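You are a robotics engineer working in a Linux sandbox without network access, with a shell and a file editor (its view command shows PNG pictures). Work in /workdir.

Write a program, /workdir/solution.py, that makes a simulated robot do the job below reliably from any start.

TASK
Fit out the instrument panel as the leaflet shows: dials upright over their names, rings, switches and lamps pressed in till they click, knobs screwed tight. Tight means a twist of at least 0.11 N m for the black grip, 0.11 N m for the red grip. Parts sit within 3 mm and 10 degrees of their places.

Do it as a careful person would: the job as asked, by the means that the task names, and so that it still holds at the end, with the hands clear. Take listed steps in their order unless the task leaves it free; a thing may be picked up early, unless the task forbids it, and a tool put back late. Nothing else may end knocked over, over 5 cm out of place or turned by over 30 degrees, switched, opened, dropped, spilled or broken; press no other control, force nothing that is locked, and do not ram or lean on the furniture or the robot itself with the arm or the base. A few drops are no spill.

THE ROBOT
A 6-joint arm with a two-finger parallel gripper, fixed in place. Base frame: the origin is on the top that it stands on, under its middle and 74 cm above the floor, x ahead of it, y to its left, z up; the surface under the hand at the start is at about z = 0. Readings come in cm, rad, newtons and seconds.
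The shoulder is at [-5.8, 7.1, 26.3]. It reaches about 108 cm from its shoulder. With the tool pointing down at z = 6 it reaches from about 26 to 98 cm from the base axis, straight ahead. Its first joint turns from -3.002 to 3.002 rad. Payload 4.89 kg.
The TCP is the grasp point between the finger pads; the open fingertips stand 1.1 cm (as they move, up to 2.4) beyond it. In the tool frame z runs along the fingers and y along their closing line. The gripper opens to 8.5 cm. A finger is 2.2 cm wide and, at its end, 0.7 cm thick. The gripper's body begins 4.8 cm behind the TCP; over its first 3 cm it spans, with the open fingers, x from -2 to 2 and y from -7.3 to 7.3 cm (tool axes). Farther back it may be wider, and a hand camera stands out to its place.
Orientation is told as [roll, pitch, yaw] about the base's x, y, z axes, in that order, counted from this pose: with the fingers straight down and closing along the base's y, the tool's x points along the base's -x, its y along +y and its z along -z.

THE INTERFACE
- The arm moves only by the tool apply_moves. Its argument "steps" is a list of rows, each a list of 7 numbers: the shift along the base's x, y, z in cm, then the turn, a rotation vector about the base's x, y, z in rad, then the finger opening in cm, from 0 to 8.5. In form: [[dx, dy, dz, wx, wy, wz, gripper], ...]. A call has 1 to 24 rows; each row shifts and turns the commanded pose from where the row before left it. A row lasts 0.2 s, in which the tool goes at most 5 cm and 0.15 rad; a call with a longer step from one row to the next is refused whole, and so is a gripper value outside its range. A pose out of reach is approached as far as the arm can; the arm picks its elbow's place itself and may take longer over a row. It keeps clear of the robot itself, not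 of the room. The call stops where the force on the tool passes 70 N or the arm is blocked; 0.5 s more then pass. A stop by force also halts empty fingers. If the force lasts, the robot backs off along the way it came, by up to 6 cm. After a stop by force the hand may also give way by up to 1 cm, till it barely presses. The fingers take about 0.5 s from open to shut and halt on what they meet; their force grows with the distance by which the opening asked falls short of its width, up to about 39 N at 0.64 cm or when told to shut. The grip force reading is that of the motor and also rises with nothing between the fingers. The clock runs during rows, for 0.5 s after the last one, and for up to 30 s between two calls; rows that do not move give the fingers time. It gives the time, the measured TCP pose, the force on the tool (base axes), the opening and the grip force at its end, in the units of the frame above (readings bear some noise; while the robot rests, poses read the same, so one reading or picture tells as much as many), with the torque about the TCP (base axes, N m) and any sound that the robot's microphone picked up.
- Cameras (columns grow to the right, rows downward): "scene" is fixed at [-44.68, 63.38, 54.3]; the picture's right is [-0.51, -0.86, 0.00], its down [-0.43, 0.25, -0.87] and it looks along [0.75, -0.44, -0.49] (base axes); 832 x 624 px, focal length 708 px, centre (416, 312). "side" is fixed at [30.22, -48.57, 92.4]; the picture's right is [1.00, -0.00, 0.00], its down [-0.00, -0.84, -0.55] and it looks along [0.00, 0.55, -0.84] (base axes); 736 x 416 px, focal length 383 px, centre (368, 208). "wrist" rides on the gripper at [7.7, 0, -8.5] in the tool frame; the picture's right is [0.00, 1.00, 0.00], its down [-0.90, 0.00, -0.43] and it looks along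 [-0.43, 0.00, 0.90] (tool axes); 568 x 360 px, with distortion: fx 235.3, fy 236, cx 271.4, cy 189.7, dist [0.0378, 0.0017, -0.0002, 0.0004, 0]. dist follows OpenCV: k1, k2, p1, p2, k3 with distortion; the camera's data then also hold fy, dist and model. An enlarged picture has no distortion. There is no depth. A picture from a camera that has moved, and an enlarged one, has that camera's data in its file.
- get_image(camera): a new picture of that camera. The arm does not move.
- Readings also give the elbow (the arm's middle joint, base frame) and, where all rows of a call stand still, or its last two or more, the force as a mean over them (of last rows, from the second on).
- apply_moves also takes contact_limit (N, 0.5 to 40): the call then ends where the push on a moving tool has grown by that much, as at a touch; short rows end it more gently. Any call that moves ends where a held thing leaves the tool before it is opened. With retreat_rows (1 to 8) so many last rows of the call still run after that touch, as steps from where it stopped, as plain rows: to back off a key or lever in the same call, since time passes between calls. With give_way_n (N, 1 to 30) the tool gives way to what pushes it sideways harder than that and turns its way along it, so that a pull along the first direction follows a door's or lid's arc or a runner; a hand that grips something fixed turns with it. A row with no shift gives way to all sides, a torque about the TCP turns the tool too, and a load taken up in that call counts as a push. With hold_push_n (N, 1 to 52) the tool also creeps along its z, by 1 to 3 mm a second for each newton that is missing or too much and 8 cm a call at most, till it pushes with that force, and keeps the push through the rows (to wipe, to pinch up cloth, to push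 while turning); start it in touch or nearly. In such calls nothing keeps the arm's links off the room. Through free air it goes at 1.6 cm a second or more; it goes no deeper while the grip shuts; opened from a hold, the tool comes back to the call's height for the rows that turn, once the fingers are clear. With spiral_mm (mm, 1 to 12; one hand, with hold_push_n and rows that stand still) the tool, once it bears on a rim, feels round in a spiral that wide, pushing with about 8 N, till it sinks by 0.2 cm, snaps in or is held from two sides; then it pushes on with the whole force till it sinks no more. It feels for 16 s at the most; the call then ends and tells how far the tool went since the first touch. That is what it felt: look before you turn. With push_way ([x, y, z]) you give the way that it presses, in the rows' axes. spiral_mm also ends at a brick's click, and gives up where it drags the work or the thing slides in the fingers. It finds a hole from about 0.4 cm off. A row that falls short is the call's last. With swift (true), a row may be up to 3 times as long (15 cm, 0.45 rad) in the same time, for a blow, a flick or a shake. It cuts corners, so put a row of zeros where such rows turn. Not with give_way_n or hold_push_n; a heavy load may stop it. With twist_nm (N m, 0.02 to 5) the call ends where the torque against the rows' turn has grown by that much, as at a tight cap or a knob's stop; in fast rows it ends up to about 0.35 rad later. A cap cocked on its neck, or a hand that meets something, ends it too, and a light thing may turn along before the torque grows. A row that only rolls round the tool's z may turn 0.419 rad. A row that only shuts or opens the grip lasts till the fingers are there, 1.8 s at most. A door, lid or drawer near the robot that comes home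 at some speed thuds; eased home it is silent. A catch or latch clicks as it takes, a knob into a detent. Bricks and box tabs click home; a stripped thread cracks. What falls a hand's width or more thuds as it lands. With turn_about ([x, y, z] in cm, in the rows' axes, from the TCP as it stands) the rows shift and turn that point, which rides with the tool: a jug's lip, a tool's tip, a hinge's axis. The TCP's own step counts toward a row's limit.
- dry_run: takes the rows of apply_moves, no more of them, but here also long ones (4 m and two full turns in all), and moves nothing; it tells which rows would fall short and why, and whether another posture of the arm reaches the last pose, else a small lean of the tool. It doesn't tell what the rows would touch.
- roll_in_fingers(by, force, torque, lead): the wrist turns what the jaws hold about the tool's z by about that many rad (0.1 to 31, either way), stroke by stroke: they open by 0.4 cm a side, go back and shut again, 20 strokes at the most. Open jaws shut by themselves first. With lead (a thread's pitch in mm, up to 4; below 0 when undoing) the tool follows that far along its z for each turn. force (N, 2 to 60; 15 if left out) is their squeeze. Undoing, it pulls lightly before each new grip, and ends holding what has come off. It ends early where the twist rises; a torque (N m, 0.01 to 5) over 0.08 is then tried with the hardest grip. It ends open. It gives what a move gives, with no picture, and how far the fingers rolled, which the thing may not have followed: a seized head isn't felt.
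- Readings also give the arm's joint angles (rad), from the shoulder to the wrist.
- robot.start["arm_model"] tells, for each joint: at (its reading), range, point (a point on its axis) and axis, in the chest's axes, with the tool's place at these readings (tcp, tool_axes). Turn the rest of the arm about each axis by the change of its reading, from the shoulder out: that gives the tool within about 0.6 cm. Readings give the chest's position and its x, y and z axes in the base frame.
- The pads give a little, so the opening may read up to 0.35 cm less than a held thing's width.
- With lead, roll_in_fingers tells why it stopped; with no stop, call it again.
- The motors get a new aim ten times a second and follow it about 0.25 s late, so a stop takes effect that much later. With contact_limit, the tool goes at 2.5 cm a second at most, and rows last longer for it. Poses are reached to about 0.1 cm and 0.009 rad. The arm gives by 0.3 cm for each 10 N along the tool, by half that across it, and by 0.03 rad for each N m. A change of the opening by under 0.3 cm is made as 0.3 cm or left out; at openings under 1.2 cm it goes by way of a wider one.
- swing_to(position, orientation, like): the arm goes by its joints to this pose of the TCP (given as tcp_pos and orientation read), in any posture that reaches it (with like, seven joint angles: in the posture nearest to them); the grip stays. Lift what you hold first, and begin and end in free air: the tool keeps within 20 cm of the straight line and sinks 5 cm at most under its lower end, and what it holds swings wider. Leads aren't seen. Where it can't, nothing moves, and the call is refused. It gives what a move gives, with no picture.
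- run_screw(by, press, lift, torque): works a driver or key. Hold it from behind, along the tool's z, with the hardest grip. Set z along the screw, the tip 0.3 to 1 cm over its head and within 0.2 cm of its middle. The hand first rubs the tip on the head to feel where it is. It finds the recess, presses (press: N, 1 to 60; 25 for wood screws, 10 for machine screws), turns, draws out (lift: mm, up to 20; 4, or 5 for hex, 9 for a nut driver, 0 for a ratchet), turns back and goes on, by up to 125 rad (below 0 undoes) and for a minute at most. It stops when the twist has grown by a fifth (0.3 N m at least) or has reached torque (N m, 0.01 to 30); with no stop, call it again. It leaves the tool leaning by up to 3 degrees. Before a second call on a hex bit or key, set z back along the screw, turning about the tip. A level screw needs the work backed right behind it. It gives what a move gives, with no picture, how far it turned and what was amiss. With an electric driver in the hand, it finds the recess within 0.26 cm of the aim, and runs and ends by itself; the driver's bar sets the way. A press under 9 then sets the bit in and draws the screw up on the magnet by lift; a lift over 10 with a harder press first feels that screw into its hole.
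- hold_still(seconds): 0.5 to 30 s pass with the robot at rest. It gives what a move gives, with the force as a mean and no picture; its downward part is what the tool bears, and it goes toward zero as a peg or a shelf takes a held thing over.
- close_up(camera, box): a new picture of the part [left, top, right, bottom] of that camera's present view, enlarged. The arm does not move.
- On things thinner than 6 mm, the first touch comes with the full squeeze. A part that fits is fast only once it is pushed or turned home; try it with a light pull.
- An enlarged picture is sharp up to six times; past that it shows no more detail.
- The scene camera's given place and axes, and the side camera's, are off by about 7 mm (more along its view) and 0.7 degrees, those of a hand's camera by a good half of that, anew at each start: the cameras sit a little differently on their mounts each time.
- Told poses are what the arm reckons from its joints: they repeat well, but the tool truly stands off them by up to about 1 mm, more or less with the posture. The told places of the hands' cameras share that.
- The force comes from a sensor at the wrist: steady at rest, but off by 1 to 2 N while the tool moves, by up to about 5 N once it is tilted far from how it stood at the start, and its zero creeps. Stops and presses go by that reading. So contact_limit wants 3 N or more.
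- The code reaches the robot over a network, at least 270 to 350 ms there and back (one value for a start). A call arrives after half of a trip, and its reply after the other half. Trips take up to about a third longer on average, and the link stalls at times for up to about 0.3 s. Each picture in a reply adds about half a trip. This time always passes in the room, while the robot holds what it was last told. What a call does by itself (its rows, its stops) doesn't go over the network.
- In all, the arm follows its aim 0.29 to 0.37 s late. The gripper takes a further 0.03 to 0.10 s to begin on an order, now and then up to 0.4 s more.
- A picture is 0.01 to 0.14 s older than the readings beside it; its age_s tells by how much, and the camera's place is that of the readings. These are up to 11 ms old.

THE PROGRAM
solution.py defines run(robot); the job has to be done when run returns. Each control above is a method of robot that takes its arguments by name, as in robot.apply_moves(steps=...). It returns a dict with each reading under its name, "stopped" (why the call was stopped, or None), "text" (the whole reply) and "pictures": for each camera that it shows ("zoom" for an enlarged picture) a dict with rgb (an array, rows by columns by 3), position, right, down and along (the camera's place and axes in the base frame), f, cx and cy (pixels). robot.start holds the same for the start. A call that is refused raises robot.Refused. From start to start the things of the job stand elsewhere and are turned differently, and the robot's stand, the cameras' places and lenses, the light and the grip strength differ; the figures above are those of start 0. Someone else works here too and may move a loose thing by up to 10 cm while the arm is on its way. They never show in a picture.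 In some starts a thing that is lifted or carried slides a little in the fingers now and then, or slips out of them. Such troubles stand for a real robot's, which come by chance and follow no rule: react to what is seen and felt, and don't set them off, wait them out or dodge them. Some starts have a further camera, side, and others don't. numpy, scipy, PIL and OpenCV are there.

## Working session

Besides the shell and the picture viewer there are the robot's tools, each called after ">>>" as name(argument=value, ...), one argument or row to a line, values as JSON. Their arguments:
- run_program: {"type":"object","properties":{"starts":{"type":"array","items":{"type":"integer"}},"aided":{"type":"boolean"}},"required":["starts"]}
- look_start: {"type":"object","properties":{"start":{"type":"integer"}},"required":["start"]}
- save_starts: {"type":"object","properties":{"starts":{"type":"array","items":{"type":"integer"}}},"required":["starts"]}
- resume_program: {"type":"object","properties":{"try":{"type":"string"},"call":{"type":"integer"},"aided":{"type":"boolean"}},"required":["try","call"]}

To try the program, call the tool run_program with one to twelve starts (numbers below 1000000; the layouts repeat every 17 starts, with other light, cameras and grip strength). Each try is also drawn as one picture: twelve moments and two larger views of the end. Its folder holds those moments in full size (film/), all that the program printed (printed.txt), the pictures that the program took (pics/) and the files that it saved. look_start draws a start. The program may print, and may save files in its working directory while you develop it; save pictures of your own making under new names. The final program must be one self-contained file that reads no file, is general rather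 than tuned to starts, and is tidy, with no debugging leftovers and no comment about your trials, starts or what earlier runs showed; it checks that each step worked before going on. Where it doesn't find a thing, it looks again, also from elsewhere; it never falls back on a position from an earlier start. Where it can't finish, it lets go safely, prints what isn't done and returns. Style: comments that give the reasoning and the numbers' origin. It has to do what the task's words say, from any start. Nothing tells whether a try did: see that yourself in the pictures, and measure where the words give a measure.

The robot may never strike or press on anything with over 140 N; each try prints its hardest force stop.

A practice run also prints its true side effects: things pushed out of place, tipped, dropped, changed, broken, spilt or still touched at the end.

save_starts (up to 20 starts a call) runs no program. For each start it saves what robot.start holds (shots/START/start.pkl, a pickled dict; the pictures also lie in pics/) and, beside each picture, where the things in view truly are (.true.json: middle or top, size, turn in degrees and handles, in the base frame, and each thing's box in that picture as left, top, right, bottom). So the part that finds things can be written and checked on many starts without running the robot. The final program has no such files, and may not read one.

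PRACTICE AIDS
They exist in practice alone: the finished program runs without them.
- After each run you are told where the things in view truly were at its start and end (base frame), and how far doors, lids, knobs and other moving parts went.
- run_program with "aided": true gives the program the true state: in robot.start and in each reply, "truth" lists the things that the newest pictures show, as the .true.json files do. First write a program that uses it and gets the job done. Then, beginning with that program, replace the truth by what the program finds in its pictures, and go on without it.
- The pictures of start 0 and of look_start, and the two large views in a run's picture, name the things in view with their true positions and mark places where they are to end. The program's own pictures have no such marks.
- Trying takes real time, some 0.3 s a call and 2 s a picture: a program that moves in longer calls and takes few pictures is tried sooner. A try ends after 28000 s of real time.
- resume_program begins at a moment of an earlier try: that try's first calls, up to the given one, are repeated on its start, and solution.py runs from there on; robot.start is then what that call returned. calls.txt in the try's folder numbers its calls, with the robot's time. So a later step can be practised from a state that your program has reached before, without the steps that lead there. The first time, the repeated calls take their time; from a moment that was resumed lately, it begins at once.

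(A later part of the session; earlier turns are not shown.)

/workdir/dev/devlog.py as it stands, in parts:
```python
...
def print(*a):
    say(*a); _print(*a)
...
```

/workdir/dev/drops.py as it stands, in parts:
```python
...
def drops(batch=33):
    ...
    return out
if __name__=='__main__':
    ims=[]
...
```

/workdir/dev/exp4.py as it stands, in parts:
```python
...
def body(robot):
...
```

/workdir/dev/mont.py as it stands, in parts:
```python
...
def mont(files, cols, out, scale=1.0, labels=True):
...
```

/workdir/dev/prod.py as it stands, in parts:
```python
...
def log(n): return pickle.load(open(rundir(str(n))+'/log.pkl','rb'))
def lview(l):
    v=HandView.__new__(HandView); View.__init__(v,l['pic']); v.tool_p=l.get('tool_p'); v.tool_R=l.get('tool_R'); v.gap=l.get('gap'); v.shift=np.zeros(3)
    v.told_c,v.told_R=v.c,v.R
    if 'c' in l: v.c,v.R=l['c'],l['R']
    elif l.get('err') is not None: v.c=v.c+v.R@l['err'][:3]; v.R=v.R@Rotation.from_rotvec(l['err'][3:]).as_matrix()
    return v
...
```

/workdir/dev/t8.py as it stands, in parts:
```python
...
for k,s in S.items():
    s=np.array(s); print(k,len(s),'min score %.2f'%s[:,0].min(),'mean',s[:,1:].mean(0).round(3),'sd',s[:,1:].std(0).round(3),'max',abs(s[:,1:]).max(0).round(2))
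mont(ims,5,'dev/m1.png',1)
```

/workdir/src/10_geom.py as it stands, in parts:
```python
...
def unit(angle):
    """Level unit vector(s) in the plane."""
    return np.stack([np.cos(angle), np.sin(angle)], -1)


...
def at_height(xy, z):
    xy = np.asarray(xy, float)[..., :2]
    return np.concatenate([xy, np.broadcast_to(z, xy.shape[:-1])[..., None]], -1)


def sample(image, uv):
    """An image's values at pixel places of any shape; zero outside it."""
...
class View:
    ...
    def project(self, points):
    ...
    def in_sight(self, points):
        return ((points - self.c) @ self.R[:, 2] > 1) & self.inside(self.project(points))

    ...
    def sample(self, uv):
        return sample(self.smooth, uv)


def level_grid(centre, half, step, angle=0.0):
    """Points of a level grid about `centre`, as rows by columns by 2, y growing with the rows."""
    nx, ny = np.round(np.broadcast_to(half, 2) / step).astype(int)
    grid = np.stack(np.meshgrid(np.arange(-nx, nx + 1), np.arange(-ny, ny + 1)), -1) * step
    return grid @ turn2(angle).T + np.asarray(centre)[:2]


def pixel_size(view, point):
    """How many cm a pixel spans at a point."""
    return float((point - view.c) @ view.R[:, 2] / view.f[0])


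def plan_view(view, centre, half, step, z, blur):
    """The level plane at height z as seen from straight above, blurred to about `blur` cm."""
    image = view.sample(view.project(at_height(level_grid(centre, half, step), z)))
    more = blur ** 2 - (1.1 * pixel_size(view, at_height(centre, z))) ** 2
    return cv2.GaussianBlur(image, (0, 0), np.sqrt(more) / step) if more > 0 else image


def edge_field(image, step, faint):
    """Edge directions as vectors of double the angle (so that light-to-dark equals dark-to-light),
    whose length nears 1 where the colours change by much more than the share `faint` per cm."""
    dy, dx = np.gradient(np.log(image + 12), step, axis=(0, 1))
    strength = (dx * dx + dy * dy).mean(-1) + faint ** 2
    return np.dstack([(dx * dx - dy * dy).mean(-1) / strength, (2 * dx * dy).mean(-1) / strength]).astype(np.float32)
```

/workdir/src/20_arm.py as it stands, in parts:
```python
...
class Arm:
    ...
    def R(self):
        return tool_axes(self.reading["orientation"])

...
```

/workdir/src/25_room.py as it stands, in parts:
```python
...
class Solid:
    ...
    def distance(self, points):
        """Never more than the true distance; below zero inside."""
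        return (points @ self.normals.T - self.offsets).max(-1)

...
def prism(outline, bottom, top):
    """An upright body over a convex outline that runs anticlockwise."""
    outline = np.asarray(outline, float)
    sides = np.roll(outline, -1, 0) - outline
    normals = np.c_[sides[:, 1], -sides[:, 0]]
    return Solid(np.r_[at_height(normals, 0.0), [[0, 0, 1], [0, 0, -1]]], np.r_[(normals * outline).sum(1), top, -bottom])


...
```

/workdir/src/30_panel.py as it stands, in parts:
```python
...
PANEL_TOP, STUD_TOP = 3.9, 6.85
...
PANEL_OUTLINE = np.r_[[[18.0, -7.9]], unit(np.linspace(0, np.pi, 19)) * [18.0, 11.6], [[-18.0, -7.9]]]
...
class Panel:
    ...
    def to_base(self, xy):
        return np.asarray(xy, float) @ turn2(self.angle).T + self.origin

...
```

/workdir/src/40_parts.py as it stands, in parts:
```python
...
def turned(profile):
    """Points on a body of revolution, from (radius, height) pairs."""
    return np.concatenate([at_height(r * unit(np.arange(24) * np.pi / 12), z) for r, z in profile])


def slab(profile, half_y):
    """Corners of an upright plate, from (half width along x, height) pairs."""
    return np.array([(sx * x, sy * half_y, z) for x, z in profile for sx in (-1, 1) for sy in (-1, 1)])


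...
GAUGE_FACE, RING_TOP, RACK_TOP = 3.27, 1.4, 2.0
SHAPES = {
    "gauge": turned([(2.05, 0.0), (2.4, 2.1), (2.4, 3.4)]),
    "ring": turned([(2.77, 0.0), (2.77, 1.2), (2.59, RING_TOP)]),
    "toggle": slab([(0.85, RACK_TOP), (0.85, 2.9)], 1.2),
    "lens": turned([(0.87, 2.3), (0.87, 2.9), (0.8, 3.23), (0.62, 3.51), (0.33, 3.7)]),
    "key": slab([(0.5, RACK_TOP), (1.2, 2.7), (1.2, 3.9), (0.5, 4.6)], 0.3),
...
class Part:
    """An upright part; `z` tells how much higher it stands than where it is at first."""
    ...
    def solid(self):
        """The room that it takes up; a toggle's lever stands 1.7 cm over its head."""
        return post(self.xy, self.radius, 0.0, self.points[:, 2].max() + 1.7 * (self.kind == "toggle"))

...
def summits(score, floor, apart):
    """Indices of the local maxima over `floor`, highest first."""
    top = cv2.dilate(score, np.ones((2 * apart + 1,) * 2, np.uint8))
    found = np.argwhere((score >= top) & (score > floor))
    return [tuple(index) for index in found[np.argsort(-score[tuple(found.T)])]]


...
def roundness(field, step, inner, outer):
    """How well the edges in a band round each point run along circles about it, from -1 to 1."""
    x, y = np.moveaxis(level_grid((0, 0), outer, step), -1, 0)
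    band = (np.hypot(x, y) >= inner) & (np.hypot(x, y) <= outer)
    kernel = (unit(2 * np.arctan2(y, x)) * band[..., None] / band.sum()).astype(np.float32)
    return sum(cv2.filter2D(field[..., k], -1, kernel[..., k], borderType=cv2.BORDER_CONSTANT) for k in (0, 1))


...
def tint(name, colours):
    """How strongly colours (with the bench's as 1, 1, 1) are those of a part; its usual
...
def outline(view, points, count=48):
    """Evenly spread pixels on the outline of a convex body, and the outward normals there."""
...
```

```bash
cd /workdir; cat > src/45_fallen.py <<'E'


# --- A part that has fallen: it may lie any way up, on anything -------------------------------

# It shows more of itself than one that stands in its rack.  These are its convex pieces, measured
# from pictures; the first one has its telling colour, and is the only one that never sinks into a hole.
PIECES = {
    "gauge": [turned([(2.4, 2.1), (2.4, 3.4)]), turned([(2.05, 0.0), (2.05, 2.1)])],
    "ring": [SHAPES["ring"]],
    "toggle": [slab([(0.6, 0.6), (0.6, RACK_TOP)], 0.9), SHAPES["toggle"], turned([(0.2, 2.9), (0.2, 4.6)])],
    "lens": [SHAPES["lens"], turned([(0.95, RACK_TOP), (0.95, 2.3)]), turned([(0.6, 0.8), (0.6, RACK_TOP)])],
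    "key": [SHAPES["key"], slab([(0.1, 0.6), (0.35, 1.0), (0.35, RACK_TOP)], 0.1)],
    "knob": [SHAPES["knob"]],
}
# Circles on its top (+1) or underside (-1), as radius, height and side: they tell which way up it is.
CIRCLES = {"gauge": [(2.23, GAUGE_FACE, 1)], "knob": [(0.3, 0.0, -1)],
           "ring": [(2.61, RING_TOP, 1), (2.24, RING_TOP, 1), (2.11, 1.28, 1), (2.45, 0.0, -1), (2.77, 0.0, -1)]}


class Fallen:
    """A part in any attitude `R`, with the middle of its first piece at `middle`."""

    def __init__(self, name, middle, R, score=0.0):
        self.name, self.middle, self.R, self.score = name, np.array(middle, float), R, float(score)
        self.kind = name.split()[-1]

    def placed(self, points):
        first = PIECES[self.kind][0][:, 2]
        return (points - [0, 0, (first.min() + first.max()) / 2]) @ self.R.T + self.middle

    def edges(self, view):
        """Pixels on its edges in a picture, their normals, and which of them bound the first piece."""
        pieces = [self.placed(piece) for piece in PIECES[self.kind]]
        pieces = [(np.linalg.norm(piece.mean(0) - view.c), *outline(view, piece, 32), index == 0) for index, piece in enumerate(pieces)]
        pieces.sort(key=lambda piece: piece[0])
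        found = []
        for count, (_, uv, normals, first) in enumerate(pieces):
            shown = np.ones(len(uv), bool)
            for _, front, outwards, _ in pieces[:count]:
                shown &= ((uv[:, None] - front) * outwards).sum(-1).max(1) > 0
            found.append((uv[shown], normals[shown], np.full(shown.sum(), first)))
        for radius, height, side in CIRCLES.get(self.kind, []):
            if side * self.R[:, 2] @ (view.c - self.middle) > 3:
                found.append((*outline(view, self.placed(turned([(radius, height)])), 16), np.zeros(16, bool)))
        return [np.concatenate(column) for column in zip(*found)]


def telling_colour(name, colours):
    """As `tint`, but a fallen toggle is best told by its blue body."""
    r, _, b = np.moveaxis(np.log(colours + 0.06), -1, 0)
    return ((b - r) / 0.7 if name == "toggle" else tint(name, colours)).astype(np.float32)


def likely_places(views, name, white, centre, half):
    """Where the views agree on a patch of the part's colour or, for dials and rings, on round edges."""
    step, heights, kind = 0.125, np.arange(0.5, 8.1, 0.5), name.split()[-1]
    grid, layers = level_grid(centre, half, step), []
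    for z in heights:
        answers = []
        for view in views:
            image = plan_view(view, centre, half, step, z, 0.12)
            shown = view.in_sight(at_height(grid, z))
            if kind in ("gauge", "ring"):
                answer = roundness(edge_field(image, step, 0.4) * shown[..., None], step, 2.0, 2.8)
            else:
                colour = np.clip(telling_colour(name, image / white), 0, 1.5) * shown
                answer = cv2.GaussianBlur(colour, (0, 0), 0.5 / step) - cv2.GaussianBlur(colour, (0, 0), 1.2 / step)
            answers.append(answer)
        layers.append(np.sort(answers, axis=0)[-2:].mean(0) + np.min(answers, axis=0))
    score = np.max(layers, axis=0).astype(np.float32)
    return [at_height(grid[index], heights[np.argmax(layers, axis=0)[index]]) for index in summits(score, 0.05, 8)]


def fit_fallen(views, name, white, place, solids):
    """The best pose of a part near a place: by how well edges run where it would have them, and by its
    colour ending there.  Attitudes all round are tried on blurred pictures, and the best are refined
    by ever smaller random changes on ever sharper ones.  It cannot lie inside the `solids`."""
    kind, random = name.split()[-1], np.random.default_rng(0)
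    size = np.ptp(PIECES[kind][0], axis=0).max()
    cube = np.stack(np.meshgrid(*[np.arange(-2, 3)] * 3), -1).reshape(-1, 3)

    def fields(view, blur):
        pixel = pixel_size(view, place)
        image = cv2.GaussianBlur(view.smooth, (0, 0), max(blur / pixel, 0.3))
        return np.dstack([edge_field(image, pixel, 0.5), telling_colour(name, image / white)]), (view.hand == 0).astype(np.float32), (1.5 * blur + 0.05) / pixel

    def best_shift(part, shifts, maps):
        scores = []
        for view, (field, free, width) in zip(views, maps):
            uv, normals, first = part.edges(view)
            uv = uv + (view.project(part.middle + shifts) - view.project(part.middle))[:, None]
            shown = sample(free, uv)
            along = (sample(field, uv)[..., :2] * unit(2 * np.arctan2(normals[:, 1], normals[:, 0]))).sum(-1)
            score = (along * shown).sum(1) / (shown.sum(1) + 8)
            if kind not in ("gauge", "ring"):
                inside, outside = (sample(field, uv[:, first] + side * width * normals[first])[..., 2] for side in (-1, 1))
                score = (score + (np.tanh(1.5 * (inside - outside)) * shown[:, first]).sum(1) / (shown[:, first].sum(1) + 4)) / 2
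            scores.append(score)
        points = part.placed(SHAPES[kind][SHAPES[kind][:, 2] >= RACK_TOP * (kind == "gauge")])[::3] + shifts[:, None]
        depth = -np.min([solid.distance(points).min(1) for solid in solids] + [points[..., 2].min(1)], axis=0)
        scores = np.mean(scores, axis=0) - 0.5 * np.maximum(depth - 0.25, 0)
        return Fallen(name, part.middle + shifts[scores.argmax()], part.R, scores.max())

    solids = [solid for solid in solids if solid.distance(place) < size + 1]
    maps = [fields(view, 0.04 * size + 0.08) for view in views]
    attitudes = Rotation.random(400 if kind in ("toggle", "key") else 150, random_state=random).as_matrix()
    parts = [best_shift(Fallen(name, place, R), cube * [0.08, 0.08, 0.2] * size, maps) for R in attitudes]
    for count, turn, shift, blur in ((16, 0.2, 0.15, 0.16), (8, 0.12, 0.1, 0.1), (4, 0.07, 0.06, 0.06), (2, 0.04, 0.03, 0.04), (1, 0.02, 0.02, 0.03)):
        maps = [fields(view, blur) for view in views]
        parts = sorted(parts, key=lambda part: -part.score)[:count]
        for index, part in enumerate(parts):
            part = best_shift(part, cube * shift, maps)
            for change in Rotation.from_rotvec(random.normal(0, turn, (16, 3))).as_matrix():
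                part = max(part, best_shift(Fallen(name, part.middle, change @ part.R), cube * shift, maps), key=lambda part: part.score)
            parts[index] = part
    return parts[0]
E
cd dev; cat > fall1.py <<'E'
from drops import *
import time
def solids_of(D):
    P=Panel(*D['X']['panel'])
    return [prism(P.to_base(PANEL_OUTLINE),0,PANEL_TOP)]+[Part(n,xy,a,1,z).solid for n,xy,a,z in D['fitted']]
def overlay(v,p,half=4.0,px=200):
    uv,_,f=p.edges(v); c=v.project(p.middle); s=px/2/(half/pixel_size(v,p.middle))
    M=np.array([[s,0,px/2-s*c[0]],[0,s,px/2-s*c[1]]]); im=cv2.warpAffine(v.rgb[...,::-1],M,(px,px),flags=cv2.INTER_CUBIC)
    for q in uv@M[:,:2].T+M[:,2]: cv2.circle(im,tuple(np.round(q*16).astype(int).tolist()),10,(0,255,255),-1,cv2.LINE_AA,4)
    return im
if __name__=='__main__':
  DS=drops(int(sys.argv[1])); ims=[]
  for n in (map(int,sys.argv[2].split(',')) if len(sys.argv)>2 else range(len(DS))):
    D=DS[n]; t=D['true']; L=D['L']; white=D['X']['white']
    c=np.array(t['centre']) if t else at_height(D['at'],2)
    views=[lview(L[i+1]) if lview(L[i+1]).inside(lview(L[i+1]).project(c),50) else lview(L[i]) for i in D['ids']]
    t0=time.time()
    pl=likely_places(views,D['name'],white,c[:2],9.0); t1=time.time()
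    rank=[i for i,p in enumerate(pl) if np.linalg.norm(p[:2]-c[:2])<1.8] if t else [0]
    if not rank or not pl: print(n,D['name'],'no candidate',len(pl)); continue
    p=fit_fallen(views,D['name'],white,pl[rank[0]],solids_of(D))
    pts=np.concatenate([p.placed(x) for x in PIECES[p.kind]]); zz=np.concatenate(PIECES[p.kind])[:,2]
    mid=p.placed(np.array([0,0,(zz.min()+zz.max())/2]))
    print(n,D['name'],'rank',rank[0],'of',len(pl),'score %.2f'%p.score,'tilt %.0f'%np.degrees(np.arccos(p.R[2,2])),t and t['tilt'],'err',t and (mid-c).round(2),'low %.2f'%pts[:,2].min(),'%.1f %.1fs'%(t1-t0,time.time()-t1),flush=True)
    im=overlay(views[0],p); cv2.putText(im,'%d'%n,(2,12),0,0.45,(0,255,255),1); ims.append(im)
  mont(ims,8,'m1.png')
E
timeout 570 python3 fall1.py 33
```

```text
0 bezel ring rank 0 of 9 score 0.52 tilt 160 0 err [0.69 0.53 0.43] low -0.29 0.4 2.4s
1 bezel ring rank 0 of 15 score 0.80 tilt 15 18 err [-0.04  0.06 -0.06] low 4.13 0.5 3.1s
2 toggle rank 0 of 2 score 0.59 tilt 82 76 err [-0.02  0.09 -0.28] low 3.73 0.2 4.0s
3 toggle rank 0 of 1 score 0.23 tilt 88 88 err [-0.4  -0.23  0.3 ] low -0.01 0.3 3.9s
4 toggle rank 0 of 4 score 0.64 tilt 79 76 err [-0.07  0.14 -0.16] low 3.82 0.2 4.0s
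5 red lens rank 0 of 1 score 0.27 tilt 100 95 err [-0.09  0.35  0.24] low 0.28 0.2 3.0s
6 green lens rank 0 of 10 score 0.52 tilt 90 95 err [-0.11  0.09 -0.13] low 3.92 0.2 3.9s
7 black knob rank 0 of 17 score 0.25 tilt 82 None err None low 3.58 0.3 2.6s
8 red knob rank 0 of 1 score 0.70 tilt 3 None err None low -0.01 0.2 1.9s
9 starter key rank 0 of 10 score 0.78 tilt 89 90 err [-0.06 -0.04  0.07] low 4.01 0.3 3.4s
10 bezel ring rank 0 of 25 score 0.76 tilt 16 17 err [ 0.09 -0.06  0.01] low 4.07 0.4 3.3s
11 bezel ring rank 0 of 9 score 0.36 tilt 12 0 err [-0.57  0.95  0.98] low 0.52 0.5 2.4s
12 toggle rank 0 of 5 score 0.57 tilt 80 76 err [0.07 0.02 0.01] low 5.21 0.2 4.0s
13 toggle rank 0 of 5 score 0.71 tilt 83 78 err [-0.02 -0.03 -0.07] low 3.83 0.2 3.7s
14 toggle rank 0 of 7 score 0.32 tilt 153 78 err [ 1.21 -0.34 -1.09] low 1.95 0.2 4.0s
15 red lens no candidate 5
16 green lens rank 0 of 17 score 0.66 tilt 3 0 err [ 0.08 -0.06  0.1 ] low 4.12 0.2 3.8s
17 black knob rank 0 of 6 score 0.70 tilt 92 None err None low -0.19 0.3 1.9s
18 red knob rank 0 of 3 score 0.60 tilt 1 None err None low 3.66 0.2 3.3s
19 starter key rank 0 of 2 score 0.73 tilt 91 90 err [ 0.02  0.08 -0.11] low -0.37 0.3 3.2s
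20 horizon gauge rank 0 of 23 score 0.69 tilt 13 15 err [ 0.04 -0.09 -0.14] low 2.45 0.5 2.6s
21 altitude gauge rank 0 of 15 score 0.18 tilt 69 180 err [-0.14 -0.31  0.21] low -0.61 0.4 2.0s
22 engine gauge rank 0 of 23 score 0.72 tilt 2 0 err [-0.01  0.04 -0.15] low 1.57 0.5 2.7s
23 bezel ring rank 0 of 14 score 0.60 tilt 2 0 err [-0.01 -0.06 -0.13] low 3.98 0.5 3.1s
24 bezel ring rank 0 of 7 score 0.30 tilt 9 180 err [ 0.22 -0.4   0.07] low -0.24 0.5 2.5s
25 black knob rank 0 of 10 score 0.72 tilt 93 None err None low -0.09 0.2 1.8s
26 red knob rank 0 of 1 score 0.50 tilt 177 None err None low -0.14 0.2 2.0s
27 horizon gauge rank 0 of 20 score 0.64 tilt 3 0 err [ 0.04  0.1  -0.16] low 4.94 0.4 2.7s
28 altitude gauge rank 0 of 29 score 0.71 tilt 2 0 err [ 0.08 -0.08 -0.16] low 1.57 0.4 2.3s
29 engine gauge rank 0 of 12 score 0.51 tilt 16 180 err [-0.14  0.19 -1.34] low -1.84 0.4 2.1s
30 bezel ring rank 0 of 15 score 0.70 tilt 2 0 err [ 0.05 -0.11 -0.24] low 3.77 0.5 2.8s
31 black knob rank 0 of 20 score 0.28 tilt 76 None err None low 3.60 0.3 2.4s
32 red knob rank 0 of 1 score 0.68 tilt 177 None err None low -0.20 0.3 2.0s
33 horizon gauge rank 0 of 11 score 0.40 tilt 176 180 err [ 0.01 -0.1  -0.06] low -0.24 0.4 2.0s
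34 altitude gauge rank 1 of 16 score 0.52 tilt 169 180 err [ 0.04 -0.02  0.17] low -0.25 0.4 2.4s
35 engine gauge rank 0 of 21 score 0.70 tilt 2 0 err [-0.05  0.05 -0.14] low 1.59 0.4 2.5s
36 bezel ring rank 0 of 13 score 0.40 tilt 150 154 err [0.03 0.14 0.08] low 0.10 0.4 2.3s
37 bezel ring rank 0 of 23 score 0.76 tilt 16 16 err [-0.05 -0.06 -0.12] low 3.96 0.4 2.7s
38 black knob rank 0 of 8 score 0.73 tilt 94 None err None low -0.08 0.2 2.0s
39 red knob rank 0 of 2 score 0.53 tilt 94 None err None low 3.57 0.3 2.7s
40 horizon gauge rank 1 of 25 score 0.61 tilt 19 22 err [ 0.04  0.09 -0.05] low 2.47 0.5 2.6s
41 altitude gauge rank 1 of 23 score 0.51 tilt 3 0 err [-0.19  0.09 -0.14] low 3.75 0.5 2.5s
42 engine gauge rank 0 of 10 score 0.43 tilt 1 0 err [-0.13  0.29 -0.28] low -0.32 0.4 2.3s
43 bezel ring rank 1 of 14 score 0.51 tilt 165 175 err [ 0.15 -0.2   0.12] low 3.79 0.4 3.0s
44 bezel ring rank 4 of 19 score -0.01 tilt 180 59 err [ 0.12 -1.88 -6.71] low -0.73 0.5 2.7s
45 black knob rank 0 of 24 score 0.25 tilt 93 None err None low 3.67 0.3 2.5s
46 red knob rank 0 of 2 score 0.38 tilt 110 None err None low 3.65 0.3 2.7s
```

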